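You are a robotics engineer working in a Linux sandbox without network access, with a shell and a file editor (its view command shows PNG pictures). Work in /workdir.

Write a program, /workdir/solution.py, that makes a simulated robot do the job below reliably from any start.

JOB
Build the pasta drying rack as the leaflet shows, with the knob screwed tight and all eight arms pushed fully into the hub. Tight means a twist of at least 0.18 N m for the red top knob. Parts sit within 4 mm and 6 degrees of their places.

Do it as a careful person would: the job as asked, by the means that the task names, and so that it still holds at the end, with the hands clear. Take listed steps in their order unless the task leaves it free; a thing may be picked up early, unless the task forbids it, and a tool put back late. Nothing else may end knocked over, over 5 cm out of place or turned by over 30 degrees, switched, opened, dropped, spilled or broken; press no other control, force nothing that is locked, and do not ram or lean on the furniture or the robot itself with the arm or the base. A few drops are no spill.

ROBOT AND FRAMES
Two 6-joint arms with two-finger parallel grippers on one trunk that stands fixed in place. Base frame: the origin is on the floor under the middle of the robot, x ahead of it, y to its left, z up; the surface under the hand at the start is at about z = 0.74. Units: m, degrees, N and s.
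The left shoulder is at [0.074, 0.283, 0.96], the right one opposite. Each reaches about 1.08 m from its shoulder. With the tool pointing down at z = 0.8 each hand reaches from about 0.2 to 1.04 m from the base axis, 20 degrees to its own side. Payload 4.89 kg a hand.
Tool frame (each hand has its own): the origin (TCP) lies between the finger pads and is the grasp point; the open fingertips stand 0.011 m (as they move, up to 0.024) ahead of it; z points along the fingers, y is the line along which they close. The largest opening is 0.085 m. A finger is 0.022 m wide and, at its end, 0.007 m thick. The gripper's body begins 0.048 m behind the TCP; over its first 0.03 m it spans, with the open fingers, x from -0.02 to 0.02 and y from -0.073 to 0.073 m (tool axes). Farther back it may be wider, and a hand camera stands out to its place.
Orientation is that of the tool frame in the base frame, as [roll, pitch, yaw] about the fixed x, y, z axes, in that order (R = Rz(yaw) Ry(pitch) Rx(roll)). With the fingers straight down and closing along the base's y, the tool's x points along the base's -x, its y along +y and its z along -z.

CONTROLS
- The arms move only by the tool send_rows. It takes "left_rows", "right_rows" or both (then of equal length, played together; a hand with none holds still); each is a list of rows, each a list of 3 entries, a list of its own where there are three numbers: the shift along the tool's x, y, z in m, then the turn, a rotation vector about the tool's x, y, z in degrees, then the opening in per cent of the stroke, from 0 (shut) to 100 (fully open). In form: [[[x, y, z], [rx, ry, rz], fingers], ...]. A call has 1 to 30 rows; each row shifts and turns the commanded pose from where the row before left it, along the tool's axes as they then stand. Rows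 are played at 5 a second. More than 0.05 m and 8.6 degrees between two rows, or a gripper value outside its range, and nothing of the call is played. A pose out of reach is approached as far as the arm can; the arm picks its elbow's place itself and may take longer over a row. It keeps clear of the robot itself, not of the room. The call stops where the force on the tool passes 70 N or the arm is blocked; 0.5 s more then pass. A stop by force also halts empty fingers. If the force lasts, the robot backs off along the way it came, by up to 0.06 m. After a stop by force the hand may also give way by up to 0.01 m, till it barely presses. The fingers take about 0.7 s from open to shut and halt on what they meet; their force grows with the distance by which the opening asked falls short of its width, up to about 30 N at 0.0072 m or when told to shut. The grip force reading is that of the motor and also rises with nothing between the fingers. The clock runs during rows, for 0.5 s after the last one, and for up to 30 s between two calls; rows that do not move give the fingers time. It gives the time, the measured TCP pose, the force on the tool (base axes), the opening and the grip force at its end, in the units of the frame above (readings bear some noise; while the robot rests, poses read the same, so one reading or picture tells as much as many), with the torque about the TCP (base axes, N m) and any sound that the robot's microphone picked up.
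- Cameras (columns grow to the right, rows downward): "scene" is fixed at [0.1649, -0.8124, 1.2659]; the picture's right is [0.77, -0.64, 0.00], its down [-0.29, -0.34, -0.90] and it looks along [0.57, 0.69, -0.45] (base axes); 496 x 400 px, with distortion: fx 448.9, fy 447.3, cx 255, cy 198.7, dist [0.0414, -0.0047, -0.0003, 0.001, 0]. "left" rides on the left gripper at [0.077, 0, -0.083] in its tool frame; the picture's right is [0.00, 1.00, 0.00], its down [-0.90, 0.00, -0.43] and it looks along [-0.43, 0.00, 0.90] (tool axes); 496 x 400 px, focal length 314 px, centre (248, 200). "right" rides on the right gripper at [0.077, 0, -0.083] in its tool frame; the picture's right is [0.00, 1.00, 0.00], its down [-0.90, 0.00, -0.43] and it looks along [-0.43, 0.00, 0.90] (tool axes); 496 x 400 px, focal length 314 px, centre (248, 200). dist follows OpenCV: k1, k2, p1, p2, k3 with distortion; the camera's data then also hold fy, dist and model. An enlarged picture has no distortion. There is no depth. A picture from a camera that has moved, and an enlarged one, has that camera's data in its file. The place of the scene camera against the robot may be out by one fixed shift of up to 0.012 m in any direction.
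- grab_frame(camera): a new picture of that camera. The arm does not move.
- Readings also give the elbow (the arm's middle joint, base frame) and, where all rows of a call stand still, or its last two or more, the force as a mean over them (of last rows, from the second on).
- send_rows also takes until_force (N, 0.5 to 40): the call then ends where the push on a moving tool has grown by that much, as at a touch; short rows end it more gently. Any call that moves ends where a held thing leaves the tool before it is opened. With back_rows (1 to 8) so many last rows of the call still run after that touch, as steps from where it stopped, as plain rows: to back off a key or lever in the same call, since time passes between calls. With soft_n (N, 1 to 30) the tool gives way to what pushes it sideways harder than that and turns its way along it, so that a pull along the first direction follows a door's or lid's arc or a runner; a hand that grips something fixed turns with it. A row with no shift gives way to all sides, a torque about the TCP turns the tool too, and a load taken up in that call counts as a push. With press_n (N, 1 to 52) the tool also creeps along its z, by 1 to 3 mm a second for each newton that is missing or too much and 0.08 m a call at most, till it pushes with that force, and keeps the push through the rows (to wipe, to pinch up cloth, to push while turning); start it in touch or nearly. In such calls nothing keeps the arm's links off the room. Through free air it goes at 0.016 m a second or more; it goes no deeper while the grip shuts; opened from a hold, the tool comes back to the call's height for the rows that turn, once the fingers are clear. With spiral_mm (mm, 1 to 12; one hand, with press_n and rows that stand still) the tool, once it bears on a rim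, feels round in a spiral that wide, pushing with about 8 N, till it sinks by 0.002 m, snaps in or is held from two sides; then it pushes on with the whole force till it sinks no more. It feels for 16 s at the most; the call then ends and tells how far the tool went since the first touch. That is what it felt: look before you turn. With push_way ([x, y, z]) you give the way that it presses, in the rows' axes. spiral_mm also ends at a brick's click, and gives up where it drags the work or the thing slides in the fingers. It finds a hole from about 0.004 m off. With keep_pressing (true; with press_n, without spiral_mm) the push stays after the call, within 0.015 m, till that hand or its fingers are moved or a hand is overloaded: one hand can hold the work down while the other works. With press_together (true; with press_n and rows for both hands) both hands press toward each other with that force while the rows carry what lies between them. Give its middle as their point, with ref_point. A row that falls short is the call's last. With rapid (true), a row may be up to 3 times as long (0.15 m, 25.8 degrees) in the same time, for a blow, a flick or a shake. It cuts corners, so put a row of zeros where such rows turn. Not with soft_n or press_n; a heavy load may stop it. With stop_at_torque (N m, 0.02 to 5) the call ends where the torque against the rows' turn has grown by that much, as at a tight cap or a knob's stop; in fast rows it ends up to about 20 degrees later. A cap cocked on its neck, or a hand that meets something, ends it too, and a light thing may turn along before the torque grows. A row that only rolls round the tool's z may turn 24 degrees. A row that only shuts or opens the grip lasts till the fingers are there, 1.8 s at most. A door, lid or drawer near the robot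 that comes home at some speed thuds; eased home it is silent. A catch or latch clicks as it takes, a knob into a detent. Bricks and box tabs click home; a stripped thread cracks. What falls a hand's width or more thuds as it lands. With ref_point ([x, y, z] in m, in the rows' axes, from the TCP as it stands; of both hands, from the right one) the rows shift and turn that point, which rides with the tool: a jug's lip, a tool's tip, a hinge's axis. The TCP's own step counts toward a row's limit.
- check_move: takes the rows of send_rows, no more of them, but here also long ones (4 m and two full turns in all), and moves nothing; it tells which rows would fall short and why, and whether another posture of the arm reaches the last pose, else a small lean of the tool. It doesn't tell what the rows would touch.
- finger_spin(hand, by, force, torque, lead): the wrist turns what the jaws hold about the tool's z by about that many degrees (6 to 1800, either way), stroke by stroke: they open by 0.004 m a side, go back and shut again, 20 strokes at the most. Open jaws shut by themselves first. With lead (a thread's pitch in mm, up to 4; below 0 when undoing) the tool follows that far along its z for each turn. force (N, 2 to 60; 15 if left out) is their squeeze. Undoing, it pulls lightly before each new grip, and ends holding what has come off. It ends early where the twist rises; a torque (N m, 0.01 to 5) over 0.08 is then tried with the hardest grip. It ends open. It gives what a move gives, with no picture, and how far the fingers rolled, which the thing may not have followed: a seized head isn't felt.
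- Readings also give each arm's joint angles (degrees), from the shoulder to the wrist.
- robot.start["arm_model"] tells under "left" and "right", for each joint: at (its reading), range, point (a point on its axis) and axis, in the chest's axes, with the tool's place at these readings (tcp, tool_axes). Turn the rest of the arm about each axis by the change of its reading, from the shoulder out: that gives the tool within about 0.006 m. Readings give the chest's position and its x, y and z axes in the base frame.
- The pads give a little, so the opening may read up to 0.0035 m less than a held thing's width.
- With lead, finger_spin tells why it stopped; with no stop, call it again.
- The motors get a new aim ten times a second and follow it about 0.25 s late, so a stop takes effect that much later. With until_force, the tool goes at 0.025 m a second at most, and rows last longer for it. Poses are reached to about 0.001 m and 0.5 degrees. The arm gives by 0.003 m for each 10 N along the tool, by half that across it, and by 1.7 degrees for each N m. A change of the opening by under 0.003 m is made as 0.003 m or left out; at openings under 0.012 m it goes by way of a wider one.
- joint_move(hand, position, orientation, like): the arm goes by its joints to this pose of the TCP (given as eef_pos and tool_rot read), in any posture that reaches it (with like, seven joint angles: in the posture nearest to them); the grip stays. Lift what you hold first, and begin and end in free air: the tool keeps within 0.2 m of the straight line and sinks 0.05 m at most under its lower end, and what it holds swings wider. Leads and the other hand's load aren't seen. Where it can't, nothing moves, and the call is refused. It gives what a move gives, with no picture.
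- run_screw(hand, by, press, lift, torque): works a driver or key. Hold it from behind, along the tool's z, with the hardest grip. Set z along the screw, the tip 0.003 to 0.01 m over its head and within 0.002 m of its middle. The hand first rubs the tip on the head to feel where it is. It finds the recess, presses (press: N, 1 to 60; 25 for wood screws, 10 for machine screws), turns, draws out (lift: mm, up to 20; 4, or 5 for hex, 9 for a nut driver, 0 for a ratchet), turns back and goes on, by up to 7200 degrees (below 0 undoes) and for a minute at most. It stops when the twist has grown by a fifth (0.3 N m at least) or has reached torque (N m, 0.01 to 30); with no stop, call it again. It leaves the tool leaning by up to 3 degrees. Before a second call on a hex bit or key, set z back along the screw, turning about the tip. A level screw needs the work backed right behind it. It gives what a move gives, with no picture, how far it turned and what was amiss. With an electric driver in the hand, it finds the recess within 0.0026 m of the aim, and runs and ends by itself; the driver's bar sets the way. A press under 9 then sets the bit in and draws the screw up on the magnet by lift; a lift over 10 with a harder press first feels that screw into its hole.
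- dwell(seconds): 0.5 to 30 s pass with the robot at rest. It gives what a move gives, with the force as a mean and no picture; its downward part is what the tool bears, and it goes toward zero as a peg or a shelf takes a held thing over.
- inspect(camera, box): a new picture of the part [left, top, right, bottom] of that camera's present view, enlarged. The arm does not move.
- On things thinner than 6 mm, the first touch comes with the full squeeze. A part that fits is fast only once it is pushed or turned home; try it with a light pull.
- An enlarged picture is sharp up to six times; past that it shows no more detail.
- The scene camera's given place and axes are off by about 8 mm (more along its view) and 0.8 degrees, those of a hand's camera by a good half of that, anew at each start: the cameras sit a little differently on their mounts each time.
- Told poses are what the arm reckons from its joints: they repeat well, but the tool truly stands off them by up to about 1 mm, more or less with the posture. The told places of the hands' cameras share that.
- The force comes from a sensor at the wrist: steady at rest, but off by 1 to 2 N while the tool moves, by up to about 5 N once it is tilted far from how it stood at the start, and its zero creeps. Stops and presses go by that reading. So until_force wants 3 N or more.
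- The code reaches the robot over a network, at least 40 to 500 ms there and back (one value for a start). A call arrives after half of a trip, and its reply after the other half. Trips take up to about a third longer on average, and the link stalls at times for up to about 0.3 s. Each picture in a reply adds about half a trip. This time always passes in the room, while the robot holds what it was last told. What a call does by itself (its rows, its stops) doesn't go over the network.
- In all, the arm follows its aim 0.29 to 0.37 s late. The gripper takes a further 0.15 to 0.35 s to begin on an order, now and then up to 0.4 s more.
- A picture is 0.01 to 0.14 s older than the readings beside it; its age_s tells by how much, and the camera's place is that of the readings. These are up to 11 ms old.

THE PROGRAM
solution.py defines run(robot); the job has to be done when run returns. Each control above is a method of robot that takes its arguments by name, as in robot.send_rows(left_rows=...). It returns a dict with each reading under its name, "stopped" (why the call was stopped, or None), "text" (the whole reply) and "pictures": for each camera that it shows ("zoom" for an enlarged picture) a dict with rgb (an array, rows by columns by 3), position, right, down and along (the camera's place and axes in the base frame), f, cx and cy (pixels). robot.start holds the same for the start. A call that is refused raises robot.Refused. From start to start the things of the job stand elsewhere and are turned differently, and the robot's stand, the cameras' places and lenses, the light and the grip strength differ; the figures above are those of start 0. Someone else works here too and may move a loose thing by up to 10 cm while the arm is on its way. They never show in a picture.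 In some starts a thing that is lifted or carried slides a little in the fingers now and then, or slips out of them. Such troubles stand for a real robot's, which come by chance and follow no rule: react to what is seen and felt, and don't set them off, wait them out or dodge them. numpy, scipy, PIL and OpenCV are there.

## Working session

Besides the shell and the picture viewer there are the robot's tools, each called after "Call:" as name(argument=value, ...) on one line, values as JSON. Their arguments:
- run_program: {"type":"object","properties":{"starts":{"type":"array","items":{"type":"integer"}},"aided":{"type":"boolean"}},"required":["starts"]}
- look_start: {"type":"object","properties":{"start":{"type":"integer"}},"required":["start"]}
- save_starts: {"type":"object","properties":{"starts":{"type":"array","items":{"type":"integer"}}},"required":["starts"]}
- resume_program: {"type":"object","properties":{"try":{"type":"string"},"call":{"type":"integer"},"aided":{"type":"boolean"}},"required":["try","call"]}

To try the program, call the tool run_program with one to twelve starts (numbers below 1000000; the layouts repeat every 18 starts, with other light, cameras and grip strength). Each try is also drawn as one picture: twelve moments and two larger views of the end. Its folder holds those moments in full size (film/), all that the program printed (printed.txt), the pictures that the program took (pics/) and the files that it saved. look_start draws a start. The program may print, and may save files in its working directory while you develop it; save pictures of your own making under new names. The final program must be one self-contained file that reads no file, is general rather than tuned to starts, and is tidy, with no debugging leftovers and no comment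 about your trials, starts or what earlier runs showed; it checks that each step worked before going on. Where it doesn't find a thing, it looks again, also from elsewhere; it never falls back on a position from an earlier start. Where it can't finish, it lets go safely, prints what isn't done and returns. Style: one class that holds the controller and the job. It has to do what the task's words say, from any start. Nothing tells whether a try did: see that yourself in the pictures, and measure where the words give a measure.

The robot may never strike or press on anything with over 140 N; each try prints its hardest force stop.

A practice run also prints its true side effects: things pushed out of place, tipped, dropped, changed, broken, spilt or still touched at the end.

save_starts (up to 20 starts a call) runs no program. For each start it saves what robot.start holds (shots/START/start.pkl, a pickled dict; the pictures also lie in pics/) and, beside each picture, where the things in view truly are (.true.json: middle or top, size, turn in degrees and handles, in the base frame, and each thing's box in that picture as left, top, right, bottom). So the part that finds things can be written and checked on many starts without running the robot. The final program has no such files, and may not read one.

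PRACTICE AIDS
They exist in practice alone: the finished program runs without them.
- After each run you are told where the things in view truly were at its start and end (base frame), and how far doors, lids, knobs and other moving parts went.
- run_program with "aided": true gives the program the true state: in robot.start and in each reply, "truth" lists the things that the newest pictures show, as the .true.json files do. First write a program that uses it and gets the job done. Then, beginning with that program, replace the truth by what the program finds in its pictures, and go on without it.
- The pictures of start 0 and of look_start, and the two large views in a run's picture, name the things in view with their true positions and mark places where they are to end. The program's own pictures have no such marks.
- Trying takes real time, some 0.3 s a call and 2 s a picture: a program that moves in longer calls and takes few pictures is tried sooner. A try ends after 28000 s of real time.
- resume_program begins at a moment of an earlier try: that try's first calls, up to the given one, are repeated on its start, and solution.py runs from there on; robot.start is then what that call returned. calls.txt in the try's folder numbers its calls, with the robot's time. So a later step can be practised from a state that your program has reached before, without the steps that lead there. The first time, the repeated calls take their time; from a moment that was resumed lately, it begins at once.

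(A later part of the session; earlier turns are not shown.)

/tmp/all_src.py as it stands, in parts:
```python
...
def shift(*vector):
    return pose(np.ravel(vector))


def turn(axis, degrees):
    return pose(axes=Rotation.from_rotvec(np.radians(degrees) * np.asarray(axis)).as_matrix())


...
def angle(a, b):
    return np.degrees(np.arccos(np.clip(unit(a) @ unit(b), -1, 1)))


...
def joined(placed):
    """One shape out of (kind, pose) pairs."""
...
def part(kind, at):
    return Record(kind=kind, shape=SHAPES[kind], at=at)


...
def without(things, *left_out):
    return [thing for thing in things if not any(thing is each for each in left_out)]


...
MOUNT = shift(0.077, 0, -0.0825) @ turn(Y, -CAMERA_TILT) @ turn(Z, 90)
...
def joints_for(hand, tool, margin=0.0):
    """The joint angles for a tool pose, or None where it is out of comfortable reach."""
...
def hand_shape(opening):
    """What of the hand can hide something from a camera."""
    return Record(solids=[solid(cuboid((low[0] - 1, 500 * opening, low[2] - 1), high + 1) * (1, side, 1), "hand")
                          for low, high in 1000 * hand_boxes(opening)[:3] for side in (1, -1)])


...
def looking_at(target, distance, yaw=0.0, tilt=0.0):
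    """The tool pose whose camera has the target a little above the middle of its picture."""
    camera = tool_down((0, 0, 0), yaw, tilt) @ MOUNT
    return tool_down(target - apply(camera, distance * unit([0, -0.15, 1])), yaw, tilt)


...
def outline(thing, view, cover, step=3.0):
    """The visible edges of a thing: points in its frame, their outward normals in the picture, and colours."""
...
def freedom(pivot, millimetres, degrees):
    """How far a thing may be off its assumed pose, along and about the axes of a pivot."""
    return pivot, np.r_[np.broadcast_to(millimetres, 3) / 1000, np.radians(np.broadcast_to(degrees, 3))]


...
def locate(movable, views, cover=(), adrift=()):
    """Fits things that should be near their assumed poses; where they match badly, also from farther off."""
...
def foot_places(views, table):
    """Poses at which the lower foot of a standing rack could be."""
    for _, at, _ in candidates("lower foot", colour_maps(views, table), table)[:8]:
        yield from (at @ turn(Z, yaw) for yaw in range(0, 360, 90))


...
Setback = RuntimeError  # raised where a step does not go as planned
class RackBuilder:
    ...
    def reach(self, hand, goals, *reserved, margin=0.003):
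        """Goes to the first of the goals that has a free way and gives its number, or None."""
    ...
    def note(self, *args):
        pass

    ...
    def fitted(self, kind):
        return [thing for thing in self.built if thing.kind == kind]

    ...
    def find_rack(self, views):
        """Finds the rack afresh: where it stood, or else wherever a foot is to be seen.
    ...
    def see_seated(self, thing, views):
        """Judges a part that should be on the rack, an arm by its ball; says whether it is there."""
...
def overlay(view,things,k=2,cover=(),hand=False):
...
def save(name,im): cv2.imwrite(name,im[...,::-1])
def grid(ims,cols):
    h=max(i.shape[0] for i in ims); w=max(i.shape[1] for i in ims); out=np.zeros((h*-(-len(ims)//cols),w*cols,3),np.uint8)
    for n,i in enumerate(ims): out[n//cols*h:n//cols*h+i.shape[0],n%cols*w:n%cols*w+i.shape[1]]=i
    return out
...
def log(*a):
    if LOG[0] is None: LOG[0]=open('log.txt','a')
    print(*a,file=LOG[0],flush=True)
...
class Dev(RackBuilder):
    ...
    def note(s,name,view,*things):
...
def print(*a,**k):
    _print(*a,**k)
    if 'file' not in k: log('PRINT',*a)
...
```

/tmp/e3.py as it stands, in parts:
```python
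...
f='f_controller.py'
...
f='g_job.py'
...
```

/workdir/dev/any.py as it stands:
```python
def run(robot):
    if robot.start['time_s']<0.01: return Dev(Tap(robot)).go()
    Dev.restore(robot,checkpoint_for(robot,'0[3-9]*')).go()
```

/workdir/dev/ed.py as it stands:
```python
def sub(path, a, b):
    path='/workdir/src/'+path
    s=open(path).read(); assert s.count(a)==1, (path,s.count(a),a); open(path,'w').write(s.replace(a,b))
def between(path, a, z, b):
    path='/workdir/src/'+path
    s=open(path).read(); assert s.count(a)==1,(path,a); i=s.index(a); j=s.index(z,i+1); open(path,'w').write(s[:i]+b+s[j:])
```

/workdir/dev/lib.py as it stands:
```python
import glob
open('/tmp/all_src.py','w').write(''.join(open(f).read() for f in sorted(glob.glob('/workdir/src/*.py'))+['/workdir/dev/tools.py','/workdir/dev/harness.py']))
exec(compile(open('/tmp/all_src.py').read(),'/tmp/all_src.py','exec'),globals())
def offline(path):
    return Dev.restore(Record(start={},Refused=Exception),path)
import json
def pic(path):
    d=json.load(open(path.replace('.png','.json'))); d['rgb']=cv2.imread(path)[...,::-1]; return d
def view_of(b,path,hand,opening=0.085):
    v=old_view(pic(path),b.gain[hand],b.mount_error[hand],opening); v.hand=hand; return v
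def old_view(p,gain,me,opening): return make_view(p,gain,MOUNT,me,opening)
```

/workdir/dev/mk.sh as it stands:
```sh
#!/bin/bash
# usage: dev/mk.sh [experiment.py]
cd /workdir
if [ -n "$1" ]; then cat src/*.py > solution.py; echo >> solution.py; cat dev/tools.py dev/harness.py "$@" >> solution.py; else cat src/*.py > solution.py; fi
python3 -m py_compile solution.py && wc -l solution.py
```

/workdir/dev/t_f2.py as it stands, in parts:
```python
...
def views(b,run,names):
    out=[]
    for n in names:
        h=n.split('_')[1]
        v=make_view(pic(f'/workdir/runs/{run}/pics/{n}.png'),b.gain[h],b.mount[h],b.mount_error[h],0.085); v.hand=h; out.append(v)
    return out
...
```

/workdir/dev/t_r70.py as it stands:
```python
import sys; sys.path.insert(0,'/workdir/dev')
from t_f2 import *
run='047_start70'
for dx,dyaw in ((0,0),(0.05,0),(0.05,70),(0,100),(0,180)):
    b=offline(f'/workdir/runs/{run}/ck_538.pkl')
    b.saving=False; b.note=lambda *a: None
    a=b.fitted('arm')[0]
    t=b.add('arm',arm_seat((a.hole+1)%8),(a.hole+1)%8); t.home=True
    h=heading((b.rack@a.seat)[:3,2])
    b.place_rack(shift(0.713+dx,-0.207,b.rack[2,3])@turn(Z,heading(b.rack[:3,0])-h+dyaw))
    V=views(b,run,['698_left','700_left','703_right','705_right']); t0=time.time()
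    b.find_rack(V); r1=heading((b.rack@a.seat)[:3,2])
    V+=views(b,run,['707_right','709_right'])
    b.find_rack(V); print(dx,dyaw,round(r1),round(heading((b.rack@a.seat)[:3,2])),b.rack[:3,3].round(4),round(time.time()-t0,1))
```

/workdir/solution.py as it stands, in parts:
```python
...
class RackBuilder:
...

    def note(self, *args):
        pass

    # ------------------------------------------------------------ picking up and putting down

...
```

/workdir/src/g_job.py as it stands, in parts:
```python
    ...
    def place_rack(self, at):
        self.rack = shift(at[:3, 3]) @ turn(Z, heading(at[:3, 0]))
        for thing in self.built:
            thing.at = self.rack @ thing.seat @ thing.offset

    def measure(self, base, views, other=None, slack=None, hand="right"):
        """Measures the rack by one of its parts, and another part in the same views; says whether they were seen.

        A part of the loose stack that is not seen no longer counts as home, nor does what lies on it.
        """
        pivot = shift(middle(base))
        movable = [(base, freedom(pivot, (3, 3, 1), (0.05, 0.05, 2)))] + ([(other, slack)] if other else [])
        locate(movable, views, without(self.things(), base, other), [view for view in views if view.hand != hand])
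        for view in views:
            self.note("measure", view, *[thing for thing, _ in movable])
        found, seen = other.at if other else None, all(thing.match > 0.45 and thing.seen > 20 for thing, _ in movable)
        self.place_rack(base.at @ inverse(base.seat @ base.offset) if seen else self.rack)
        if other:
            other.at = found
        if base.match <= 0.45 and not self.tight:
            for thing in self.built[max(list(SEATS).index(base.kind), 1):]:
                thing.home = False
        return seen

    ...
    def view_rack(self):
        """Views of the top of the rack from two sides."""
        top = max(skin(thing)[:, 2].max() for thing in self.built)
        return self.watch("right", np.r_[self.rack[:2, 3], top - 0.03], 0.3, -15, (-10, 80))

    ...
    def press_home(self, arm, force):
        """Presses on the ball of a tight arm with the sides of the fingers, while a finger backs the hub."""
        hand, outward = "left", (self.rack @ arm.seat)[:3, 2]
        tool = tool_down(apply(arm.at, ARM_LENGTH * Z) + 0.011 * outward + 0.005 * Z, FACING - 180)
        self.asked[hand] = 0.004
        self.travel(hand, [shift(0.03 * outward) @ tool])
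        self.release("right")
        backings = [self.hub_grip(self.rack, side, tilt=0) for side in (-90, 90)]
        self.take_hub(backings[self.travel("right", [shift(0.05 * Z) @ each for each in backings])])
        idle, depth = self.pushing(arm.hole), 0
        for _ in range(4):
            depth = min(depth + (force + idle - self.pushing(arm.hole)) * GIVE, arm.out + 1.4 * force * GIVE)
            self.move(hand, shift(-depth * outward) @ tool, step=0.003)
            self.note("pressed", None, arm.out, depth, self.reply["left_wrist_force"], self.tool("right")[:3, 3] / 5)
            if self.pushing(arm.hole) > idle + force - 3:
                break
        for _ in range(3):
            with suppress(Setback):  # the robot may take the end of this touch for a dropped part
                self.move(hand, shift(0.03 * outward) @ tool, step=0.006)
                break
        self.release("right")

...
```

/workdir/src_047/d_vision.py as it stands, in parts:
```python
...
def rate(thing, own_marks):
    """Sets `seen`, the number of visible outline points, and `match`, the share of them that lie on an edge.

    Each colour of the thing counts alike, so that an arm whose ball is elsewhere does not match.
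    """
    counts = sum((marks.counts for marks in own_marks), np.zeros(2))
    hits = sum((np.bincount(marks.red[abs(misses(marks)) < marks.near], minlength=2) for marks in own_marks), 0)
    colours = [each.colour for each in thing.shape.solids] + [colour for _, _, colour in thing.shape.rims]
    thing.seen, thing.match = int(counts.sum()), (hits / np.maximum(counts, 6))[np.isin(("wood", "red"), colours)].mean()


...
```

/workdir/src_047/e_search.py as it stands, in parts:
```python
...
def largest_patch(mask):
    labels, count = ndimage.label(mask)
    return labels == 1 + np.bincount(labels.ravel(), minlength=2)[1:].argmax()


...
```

```bash
cd /workdir && dev/mk.sh dev/any.py; grep -n "entered\|tip \|held \|PRINT" runs/051_start72/log.txt | head -14 | cut -c1-200; grep -n "seated\|judge\|rack \|pressed\|done\|measure" runs/051_start78/log.txt | tail -52 | cut -c1-110
```

```text
2125 solution.py
415:  [290] held left arm:0.77/197 err[-0.8 -0.1 -0.7]
419:  [293] tip left tip:0.46/46 hole:0.30/67 1.6 [-0.1 -0.  -5.5] [-0.3  0.   0.1]
426:  [297] entered  16.1 [2.1 9.9 0.1]
429:  [299] held left arm:0.78/188 err[-0.6 -0.5 -3.9]
435:  [304] tip left tip:0.59/46 hole:0.75/57 3.8 [ 0.4 -0.  -2. ] [-0.   0.   0.8]
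442:  [308] entered  18.1 [-1.1 12.3 -0.6]
445:  [310] held left arm:0.74/192 err[ 0.  -0.4 -5.3]
450:  [314] tip left tip:0.62/45 hole:0.81/43 1.9 [ 0.4 -0.   0.9] [ 1.9 -0.   0.6]
457:  [318] entered  16.2 [-1.2 12.3  0. ]
459:PRINT Setback: the arm does not go into the hub.
515:  [358] held left arm:0.77/188 err[-0.8 -0.4 -1.6]
520:  [362] tip left tip:1.00/34 hole:0.41/58 2.5 [ 1.5 -0.   1. ] [-0.   0.   0.1]
527:  [366] entered  13.4 [-0.5  8.5  1.5]
532:  [369] held left arm:0.80/130 err[ 0.3 -0.3 -0.7]
679:  [462] measure left hub:0.90/199 err[-0.  -0.6  0.9]
713:  [485] measure left hub:0.90/72 err[0.1 0.1 1. ]
714:  [485] seated left ball:1.00/45
715:  [485] judge  arm:0.00/0 err[-1.  -1.4 -0.7] -0.6
716:  [485] done  push in arm 7
725:  [492] measure left hub:0.89/178 err[-0.2  0.2  0.8]
759:  [515] measure left hub:0.87/63 err[-0.1 -0.4  0.8]
760:  [515] seated left ball:1.00/45
761:  [515] judge  arm:0.00/0 err[-0.9 -0.2 -0.2] 0.2
762:  [515] done  push in arm 8
772:  [523] rack right rack:0.71/500
773:  [523] seated right ball:0.72/29
774:  [523] judge  arm:0.00/0 err[-0.3 -0.9  1.1] 0.4
775:  [523] seated right ball:0.79/19
776:  [523] judge  arm:0.00/0 err[ 2.1 -2.2  1.8] -1.5
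777:  [523] seated right ball:0.88/33
778:  [523] judge  arm:0.00/0 err[ 0.1 -0.6 -1.3] 0.4
779:  [523] seated right ball:0.18/17
780:  [523] seated right ball:0.81/37
781:  [523] judge  arm:0.00/0 err[-0.  -0.4 -1.1] 0.2
782:  [523] seated right ball:0.67/30
783:  [523] judge  arm:0.00/0 err[-2.  -0.3 -0. ] -1.6
784:  [523] seated right ball:0.76/29
785:  [523] judge  arm:0.00/0 err[-0.8 -1.5 -0.6] -0.9
786:  [523] seated right ball:0.84/32
787:  [523] judge  arm:0.00/0 err[-0.2 -1.2 -0.6] -0.2
788:  [523] done  look the rack over
792:  [525] measure right hub:0.98/206 err[-0.3 -0.1 -2.1]
819:  [551] measure left hub:0.62/74 err[-0.8 -2.2 -1.4]
820:  [551] seated left ball:1.00/46
821:  [551] judge  arm:0.00/0 err[-1.1 -1.  -1. ] 2.2
830:  [559] pressed  2.2 19.8 [-0.5 29.4  0.4] [ 0.1 -0.   0.2]
832:  [560] pressed  2.2 22.0 [-1.1 33.2  0.2] [ 0.1 -0.   0.2]
839:  [566] measure right hub:0.90/212 err[ 0.4  0.2 -2.2]
846:  [572] measure left hub:0.86/65 err[-0.6 -1.8 -0.6]
847:  [572] seated left ball:1.00/46
848:  [572] judge  arm:0.00/0 err[-0.9 -1.4 -0.7] 1.5
856:  [579] pressed  1.5 24.6 [-2.  37.2 -0.9] [ 0.1 -0.   0.2]
858:  [580] pressed  1.5 26.9 [-1.4 39.1 -1.1] [ 0.1 -0.   0.2]
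865:  [586] measure right hub:0.95/210 err[ 0.4 -0.2 -2.2]
872:  [592] measure left hub:0.68/65 err[-0.2 -3.2 -1.2]
873:  [592] seated left ball:1.00/46
874:  [592] judge  arm:0.00/0 err[-1.3 -1.1 -0.9] 2.2
882:  [599] pressed  2.2 28.8 [-0.3 41.5  0.2] [ 0.1 -0.   0.2]
884:  [600] pressed  2.2 32.8 [-0.6 48.  -0.2] [ 0.1 -0.   0.2]
885:    [601] t=1371.4 L11 [671  -4 986] F [-1  0  0] o=4.0  stopped in row 8 (left hand): the held thing left
892:  [607] measure right hub:0.99/207 err[ 0.7 -0.1 -2. ]
899:  [613] measure left hub:0.80/64 err[-0.3 -1.1 -0.7]
900:  [613] seated left ball:1.00/46
901:  [613] judge  arm:0.00/0 err[-1.  -0.9 -1.4] 1.2
902:  [613] done  push in arm 8
909:PRINT The rack is built.
```

Call:
resume_program(try="051_start77", call=126, aided=true)

```text
start 77: the program ran to its end; ended at 1344 s after 483 calls; force stops 0; side effects: none; picture: runs/052_start77/film.png
truly, at the start (base frame, m): lower rack foot middle [0.75, -0.147, 0.754], turned -92.0 degrees; upper rack foot middle [0.925, -0.496, 0.754], turned -10.0 degrees; turned rack post middle [0.611, -0.351, 0.757], turned 155.0 degrees; red rack hub middle [0.811, -0.479, 0.754], turned 43.0 degrees; wooden collar middle [0.854, -0.123, 0.746], turned -31.0 degrees; drying arm middle [0.612, 0.317, 0.746], turned 91.0 degrees; drying arm middle [0.716, 0.396, 0.746], turned 178.0 degrees; drying arm middle [0.725, 0.298, 0.761], turned -180.0 degrees; drying arm middle [0.725, 0.266, 0.761], turned -180.0 degrees; drying arm middle [0.645, -0.062, 0.746], turned 49.0 degrees; drying arm middle [0.849, 0.155, 0.746], turned 72.0 degrees; drying arm middle [0.615, 0.171, 0.746], turned 55.0 degrees; drying arm middle [0.842, -0.109, 0.757], turned -52.0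 degrees; red top knob middle [0.887, -0.296, 0.755], turned -169.0 degrees
truly, at the end (base frame, m): lower rack foot middle [0.671, -0.086, 0.754], turned -38.0 degrees; upper rack foot middle [0.671, -0.086, 0.754], turned -38.0 degrees; turned rack post middle [0.671, -0.086, 0.881], turned -130.0 degrees; red rack hub middle [0.671, -0.086, 0.982], turned -133.0 degrees; wooden collar middle [0.671, -0.086, 1.002], turned 76.0 degrees; drying arm middle [0.755, -0.082, 0.981], turned 3.0 degrees; drying arm middle [0.728, -0.024, 0.982], turned 48.0 degrees; drying arm middle [0.733, -0.143, 0.982], turned -43.0 degrees; drying arm middle [0.675, -0.169, 0.981], turned -88.0 degrees; drying arm middle [0.61, -0.029, 0.981], turned 137.0 degrees; drying arm middle [0.615, -0.148, 0.981], turned -132.0 degrees; drying arm middle [0.588, -0.089, 0.981], turned -178.0 degrees; drying arm middle [0.668, -0.002, 0.981], turned 92.0 degrees; red top knob middle [0.671, -0.086, 1.023], turned -50.0 degrees
The rack is built.
t 1343.5 calls 609
```

```bash
cd /workdir && ls runs/051_start78/ | grep v523; ls runs/051_start78/pics | grep png | sed -n '/^5[4-9]/p' | tr '\n' ' '; grep -h -A17 "rack right" runs/051_start7[2-9]/log.txt runs/051_start8*/log.txt runs/052*/log.txt | grep "seated right" | awk '{print $4}' | sed 's/ball://' | awk -F/ '$1>0.12 && $1<0.7 {printf "%s ",$0}'
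```

```text
v523_0seated.jpg
v523_2seated.jpg
v523_3seated.jpg
v523_5rack.jpg
v523_5seated.jpg
v523_6seated.jpg
v523_7seated.jpg
v523_8seated.jpg
v523_9seated.jpg
541_zoom.png 543_zoom.png 546_zoom.png 550_left.png 553_zoom.png 561_left.png 565_zoom.png 571_right.png 573_right.png 575_zoom.png 0.16/44 0.27/22 0.24/21 0.18/17 0.30/30 0.14/29 0.21/34 0.22/18 0.17/23 0.18/17 0.17/30 0.23/30 0.21/34 0.19/26 0.25/20 0.13/30 0.21/29 0.21/33 0.25/16 0.43/21 0.17/18 0.13/38 0.19/32 0.23/30 0.23/35 0.17/18 0.24/21 0.18/17 0.60/30 0.23/30 0.18/17 0.67/30 0.21/19 0.24/17 0.60/30 0.20/25 0.30/20 0.13/30 0.24/17 0.20/30 0.24/29 0.15/33 0.25/16 0.14/21 0.13/23 0.13/31 0.20/30 0.14/35 0.27/15 0.30/20 0.18/17 0.17/30 0.31/29 0.24/33 
```

```bash
cd /workdir && cat > dev/t_lo.py <<'EOF'
import sys,os; sys.path.insert(0,'/workdir/dev')
from t_f2 import *
def last_ck(run):
    L=open(f'/workdir/runs/{run}/log.txt').read().split('\n')
    i=[k for k,l in enumerate(L) if 'done  look the rack' in l][0]
    return [l.split()[1] for l in L[:i] if l.startswith('CHECKPOINT')][-1], L[i]
def look_views(b,run):
    names=sorted((f[:-4] for f in os.listdir(f'/workdir/runs/{run}/pics') if f.endswith('_right.png')),key=lambda n:int(n.split('_')[0]))
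    return views(b,run,names[-2:])
if __name__=='__main__':
    run='051_start78'; ck,_=last_ck(run)
    b=offline(f'/workdir/runs/{run}/ck_{ck}.pkl'); b.saving=False; b.note=lambda *a: None
    V=look_views(b,run); b.find_rack(V)
    save('m.png',grid([overlay(v,[part('ball',a.at) for a in b.fitted('arm')],1.5) if 0 else overlay(v,[part('ball',a.at) for a in b.fitted('arm')],1) for v in V],2))
    for run in sorted(glob.glob('/workdir/runs/05[12]_*')):
        run=run.split('/')[-1]
        try: ck,_=last_ck(run)
        except Exception: continue
        b=offline(f'/workdir/runs/{run}/ck_{ck}.pkl'); b.saving=False; out=[]
        b.note=lambda n,v,*t: out.append(f'{t[0].match:.2f}/{t[0].seen}') if n in('seated','rack') else out.append(f'({t[1]*1000:.1f})')
        V=look_views(b,run); b.find_rack(V)
        for a in b.fitted('arm'): b.see_seated(a,V)
        print(run[4:],' '.join(out))
EOF
python3 dev/t_lo.py
```

```text
start72 0.76/502 0.27/22 0.24/21 0.11/27 0.18/17 0.11/37 0.30/30 0.14/29 0.21/34
start73 0.74/480 0.22/18 0.10/21 0.17/23 0.18/17 0.11/37 0.17/30 0.23/30 0.21/34
start74 0.65/497 0.19/26 0.25/20 0.00/33 0.06/17 0.06/35 0.13/30 0.21/29 0.21/33
start75 0.64/483 0.25/16 0.43/21 0.08/24 0.17/18 0.13/38 0.19/32 0.23/30 0.23/35
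start76 0.65/496 0.17/18 0.24/21 0.09/23 0.18/17 0.81/37 (0.3) 0.60/30 (-0.7) 0.23/30 0.82/33 (-0.3)
start78 0.71/500 0.72/29 (0.4) 0.79/19 (-1.5) 0.88/33 (0.4) 0.18/17 0.81/37 (0.2) 0.67/30 (-1.6) 0.76/29 (-0.9) 0.84/32 (-0.2)
start79 0.70/496 0.93/29 (0.7) 0.21/19 0.87/38 (1.1) 0.24/17 0.81/36 (0.8) 0.60/30 (0.1) 0.72/29 (-0.1) 0.75/32 (-0.0)
start80 0.76/497 0.20/25 0.30/20 0.13/30 0.24/17 0.06/36 0.20/30 0.24/29 0.15/33
start81 0.71/479 0.25/16 0.14/21 0.13/23 0.06/17 0.05/37 0.13/31 0.20/30 0.14/35
start77 0.79/491 0.27/15 0.30/20 0.04/23 0.18/17 0.08/37 0.17/30 0.31/29 0.24/33
```

View /workdir/m.png

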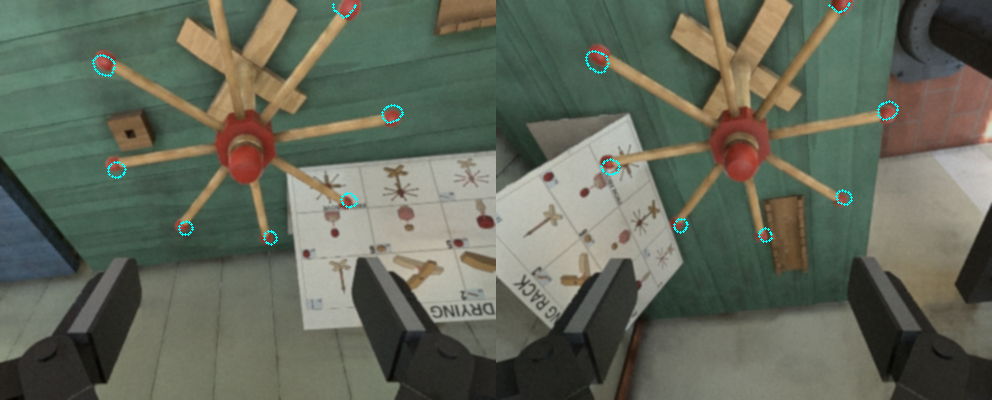

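```bash
cd /workdir && python3 - <<'EOF'
exec(open('dev/ed.py').read())
between('g_job.py','    def find_rack(self, views):','    def see_seated(','''    def find_rack(self, views):
        """Finds the rack afresh: where it stood, or else wherever a foot is to be seen."""
        body = joined([(thing.kind, thing.seat) for thing in self.built if thing.home and thing.kind != "arm"])
        readings = []
        for at in chain([self.rack], foot_places(views, self.table)):
            readings.append(Record(kind="rack", shape=body, at=at))
            locate([(readings[-1], freedom(at, (6, 6, 1), (0.05, 0.05, 4)))], views, self.fixtures)
            if readings[0].match > 0.6:
                break
        best = max(readings, key=lambda each: each.match)
        self.note("rack", views[-1], best)
        if best.match < 0.4:
            raise Setback("the rack is not to be seen")
        self.place_rack(self.turned_by_arms(best, views) if self.fitted("arm") else best.at)

    def turned_by_arms(self, body, views):
        """The pose of the rack with the heading that its arms show; its body looks the same after a quarter turn."""
        arms = joined([("arm", arm.seat) for arm in self.fitted("arm")])
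        poses = sorted((body.at @ turn(Z, yaw) for yaw in range(0, 360, 90)),
                       key=lambda at: angle(at[:3, 0], self.rack[:3, 0]))
        readings = [Record(kind="arms", shape=arms, at=at) for at in poses]
        for each in readings:
            locate([(each, freedom(each.at, 0.5, (0.05, 0.05, 4)))], views, [body])
        best = max(readings, key=lambda each: each.match + 0.05 * (each is readings[0]))
        self.note("arms", views[-1], *readings)
        return best.at if best.match > 0.4 else poses[0]

''')
EOF
sed -i "s/if n in('seated','rack') else/if n in('seated','rack') else out.append(' '.join(f'{x.match:.2f}' for x in t)+' |') if n=='arms' else/" dev/t_lo.py; python3 dev/t_lo.py; python3 dev/t_r70.py
cat > dev/t_vr.py <<'EOF'
import sys; sys.path.insert(0,'/workdir/dev')
from t_lo import *
b=offline('/workdir/runs/051_start78/ck_515.pkl'); V=look_views(b,'051_start78'); v0=V[0]
for dz,d,tilt in ((0.03,0.3,-15),(0.07,0.33,-15),(0.09,0.345,-15),(0.09,0.37,-15),(0.07,0.35,-15),(0.07,0.35,0),(0.09,0.38,0)):
    worst=[];reach=[]
    for x,y,h in product((0.62,0.69,0.76),(-0.22,-0.07),(0,22)):
        b.place_rack(shift(x,y,0.74)@turn(Z,h)); seen=np.zeros(8); top=0.74+0.298
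        for yaw in (-10,80):
            tool=looking_at(np.array([x,y,top-dz]),d,yaw,tilt); reach.append(joints_for('right',tool) is not None)
            v=Record(**vars(v0)); v.at=tool@MOUNT; v.cover=[Record(shape=hand_shape(0.085),at=tool)]
            seen+=[len(outline(part('ball',a.at),v,without(b.built,a))[0]) for a in b.fitted('arm')]
        worst.append(seen.min())
    print(dz,d,tilt,min(worst),np.mean(reach).round(2),tool[2,3].round(3))
EOF
python3 dev/t_vr.py
```

```text
start72 0.76/502 0.87 0.87 0.87 0.87 | 0.92/26 (0.9) 0.65/20 (-0.3) 0.88/33 (0.7) 0.72/18 (0.7) 0.84/37 (0.4) 0.81/31 (-0.1) 0.79/29 (-0.4) 0.82/33 (0.5)
start73 0.74/480 0.82 0.82 0.82 0.82 | 0.86/22 (1.5) 0.55/20 (0.1) 0.86/28 (1.3) 0.78/18 (0.3) 0.84/38 (0.9) 0.81/31 (0.2) 0.83/29 (0.1) 0.82/33 (1.1)
start74 0.65/497 0.77 0.77 0.77 0.77 | 0.93/29 (1.0) 0.84/19 (-0.2) 0.89/38 (1.0) 0.82/17 (0.6) 0.69/36 (-0.1) 0.67/30 (-0.8) 0.62/29 (-0.5) 0.84/32 (0.4)
start75 0.64/483 0.76 0.76 0.76 0.76 | 0.71/17 (-0.4) 0.50/20 (-0.1) 0.84/25 (1.0) 0.83/18 (0.0) 0.84/38 (1.2) 0.66/32 (-0.2) 0.70/30 (-0.4) 0.79/33 (0.8)
start76 0.65/496 0.77 0.77 0.77 0.77 | 0.86/21 (1.0) 0.80/20 (-0.3) 0.76/29 (0.5) 0.78/18 (0.1) 0.81/37 (0.3) 0.63/30 (-0.3) 0.79/29 (-1.2) 0.82/33 (0.1)
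start78 0.71/500 0.79 0.79 0.79 0.79 | 0.93/29 (0.7) 0.84/19 (-0.4) 0.88/33 (0.2) 0.82/17 (-0.4) 0.81/37 (0.1) 0.67/30 (-1.4) 0.79/29 (-0.7) 0.84/32 (0.3)
start79 0.70/496 0.82 0.82 0.82 0.82 | 0.90/29 (0.8) 0.68/19 (0.5) 0.87/38 (1.5) 0.82/17 (0.3) 0.81/36 (0.9) 0.63/30 (-0.7) 0.72/29 (-0.6) 0.78/32 (0.5)
start80 0.76/497 0.78 0.78 0.78 0.78 | 0.86/29 (1.2) 0.75/20 (0.4) 0.88/32 (1.0) 0.71/17 (0.2) 0.78/37 (0.7) 0.80/30 (0.2) 0.76/29 (0.2) 0.81/32 (1.0)
start81 0.71/479 0.86 0.86 0.86 0.86 | 0.81/21 (0.8) 0.71/21 (-0.2) 0.81/27 (0.5) 0.83/18 (-0.3) 0.84/38 (0.4) 0.81/32 (-0.3) 0.83/30 (-1.4) 0.74/35 (0.0)
start77 0.79/491 0.83 0.83 0.83 0.83 | 0.70/20 (-0.1) 0.65/20 (-0.1) 0.82/28 (0.3) 0.78/18 (-0.2) 0.84/37 (0.6) 0.80/30 (0.1) 0.83/29 (0.5) 0.79/33 (0.5)
0 0 1 1 [ 0.7131 -0.2004  0.7385] 1.1
0.05 0 1 1 [ 0.7131 -0.2004  0.7385] 7.9
0.05 70 1 1 [ 0.7131 -0.2004  0.7385] 8.0
0 100 1 1 [ 0.7131 -0.2004  0.7385] 1.2
0 180 1 1 [ 0.7131 -0.2004  0.7385] 1.2
0.03 0.3 -15 17.0 1.0 1.203
0.07 0.33 -15 21.0 1.0 1.188
0.09 0.345 -15 29.0 1.0 1.181
0.09 0.37 -15 27.0 1.0 1.202
0.07 0.35 -15 27.0 1.0 1.205
0.07 0.35 0 25.0 0.83 1.22
0.09 0.38 0 29.0 0.83 1.229
```

```bash
cd /workdir && python3 - <<'EOF'
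exec(open('dev/ed.py').read())
sub('g_job.py','top - 0.03], 0.3, -15, (-10, 80))','top - 0.09], 0.345, -15, (-10, 80))')
sub('g_job.py','''        for view in views:
            self.note("measure", view, *[thing for thing, _ in movable])
''','''        self.note("measure", views[-1], *[thing for thing, _ in movable])
''')
sub('g_job.py','  # the robot may take the end of this touch for a dropped part','  # the end of a touch can stop a call, as a lost part does')
sub('d_vision.py','''    thing.seen, thing.match = int(counts.sum()), (hits / np.maximum(counts, 6))[np.isin(("wood", "red"), colours)].mean()
''','''    thing.seen = int(counts.sum())
    thing.match = (hits / np.maximum(counts, 6))[np.isin(("wood", "red"), colours)].mean()
''')
EOF
cat > dev/final.py <<'EOF'
import glob,re,ast
parts=[open(f).read().strip('\n') for f in sorted(glob.glob('/workdir/src/*.py'))]
s=''
for p in parts:
    s+=('' if not s else '\n\n' if p.startswith('    ') else '\n\n\n')+p
s=s.replace('    def note(self, *args):\n        pass\n\n','')
s='\n'.join(l for l in s.split('\n') if not l.strip().startswith('self.note('))+'\n'
assert 'note(' not in s
tree=ast.parse(s); open('/workdir/solution.py','w').write(s)
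print(len(s.split('\n')),'lines; long:',[(i+1,len(l)) for i,l in enumerate(s.split('\n')) if len(l)>120])
names=[n.name for n in ast.walk(tree) if isinstance(n,(ast.FunctionDef,ast.ClassDef))]
names+=[t.id for n in tree.body if isinstance(n,ast.Assign) for x in n.targets for t in ast.walk(x) if isinstance(t,ast.Name)]
names+=[a.asname or a.name for n in tree.body if isinstance(n,(ast.Import,ast.ImportFrom)) for a in n.names]
print('unused:',[n for n in names if len(re.findall(r'\b'+n+r'\b',s))<2])
for f in ast.walk(tree):
    if isinstance(f,ast.FunctionDef):
        st={n.id for n in ast.walk(f) if isinstance(n,ast.Name) and isinstance(n.ctx,ast.Store)}|{a.arg for a in f.args.args}
        ld={n.id for n in ast.walk(f) if isinstance(n,ast.Name) and isinstance(n.ctx,ast.Load)}
        if st-ld-{'_','self'}: print('unused local',f.name,st-ld-{'_','self'})
print('attrs:',[a for a in set(re.findall(r'self\.(\w+)',s)) if len(re.findall(r'\b'+a+r'\b',s))<2])
print('classes',[n.name for n in ast.walk(tree) if isinstance(n,ast.ClassDef)], 'open(' in s, 'truth' in s)
EOF
python3 dev/final.py; python3 -m pyflakes solution.py 2>&1 | head; grep -n "#" solution.py | grep -v -- "-----" | cut -c1-160
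```

```text
1993 lines; long: []
unused: ['__init__']
unused local largest_patch {'count'}
attrs: []
classes ['RackBuilder'] False False
python3.13: No module named pyflakes
170:# The rim of a hole in the hub, in the frame of the arm that it takes.
173:# Where each part sits in the frame of the lower foot.
593:# The ways that each kind can rest, with the headings to try; larger kinds come first.
829:# Where a lying round part can be taken: (place along its axis, width, cost).
942:FACING = 90.0  # the heading of the hub's hole that takes the next arm
945:GIVE = 0.0006  # m that the two hands give together for each N between them
946:PATIENCE = 6  # setbacks in a row before giving up
947:SIDESTEPS = np.vstack([0 * Z, ring(0.9, 0, 6)[[0, 2, 4, 1, 3, 5]]])  # where a part that meets a rim is tried
949:# For each part of the stack: the part that it is lined up with, the height over its place at which it meets
950:# the rack and the one at which it is lined up, the turn after which it looks the same, the tilt of the hand
951:# that watches, and the forces with which it is eased past an edge.
960:Setback = RuntimeError  # raised where a step does not go as planned
1893:            with suppress(Setback):  # the end of a touch can stop a call, as a lost part does
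```

```bash
cd /workdir && python3 - <<'EOF'
exec(open('dev/ed.py').read())
sub('e_search.py','    labels, count = ndimage.label(mask)\n','    labels = ndimage.label(mask)[0]\n')
EOF
python3 dev/final.py && cp solution.py final_a.py && cp -r src src_053 && python3 -c "import solution"
```

```text
1993 lines; long: []
unused: ['__init__']
attrs: []
classes ['RackBuilder'] False False
```

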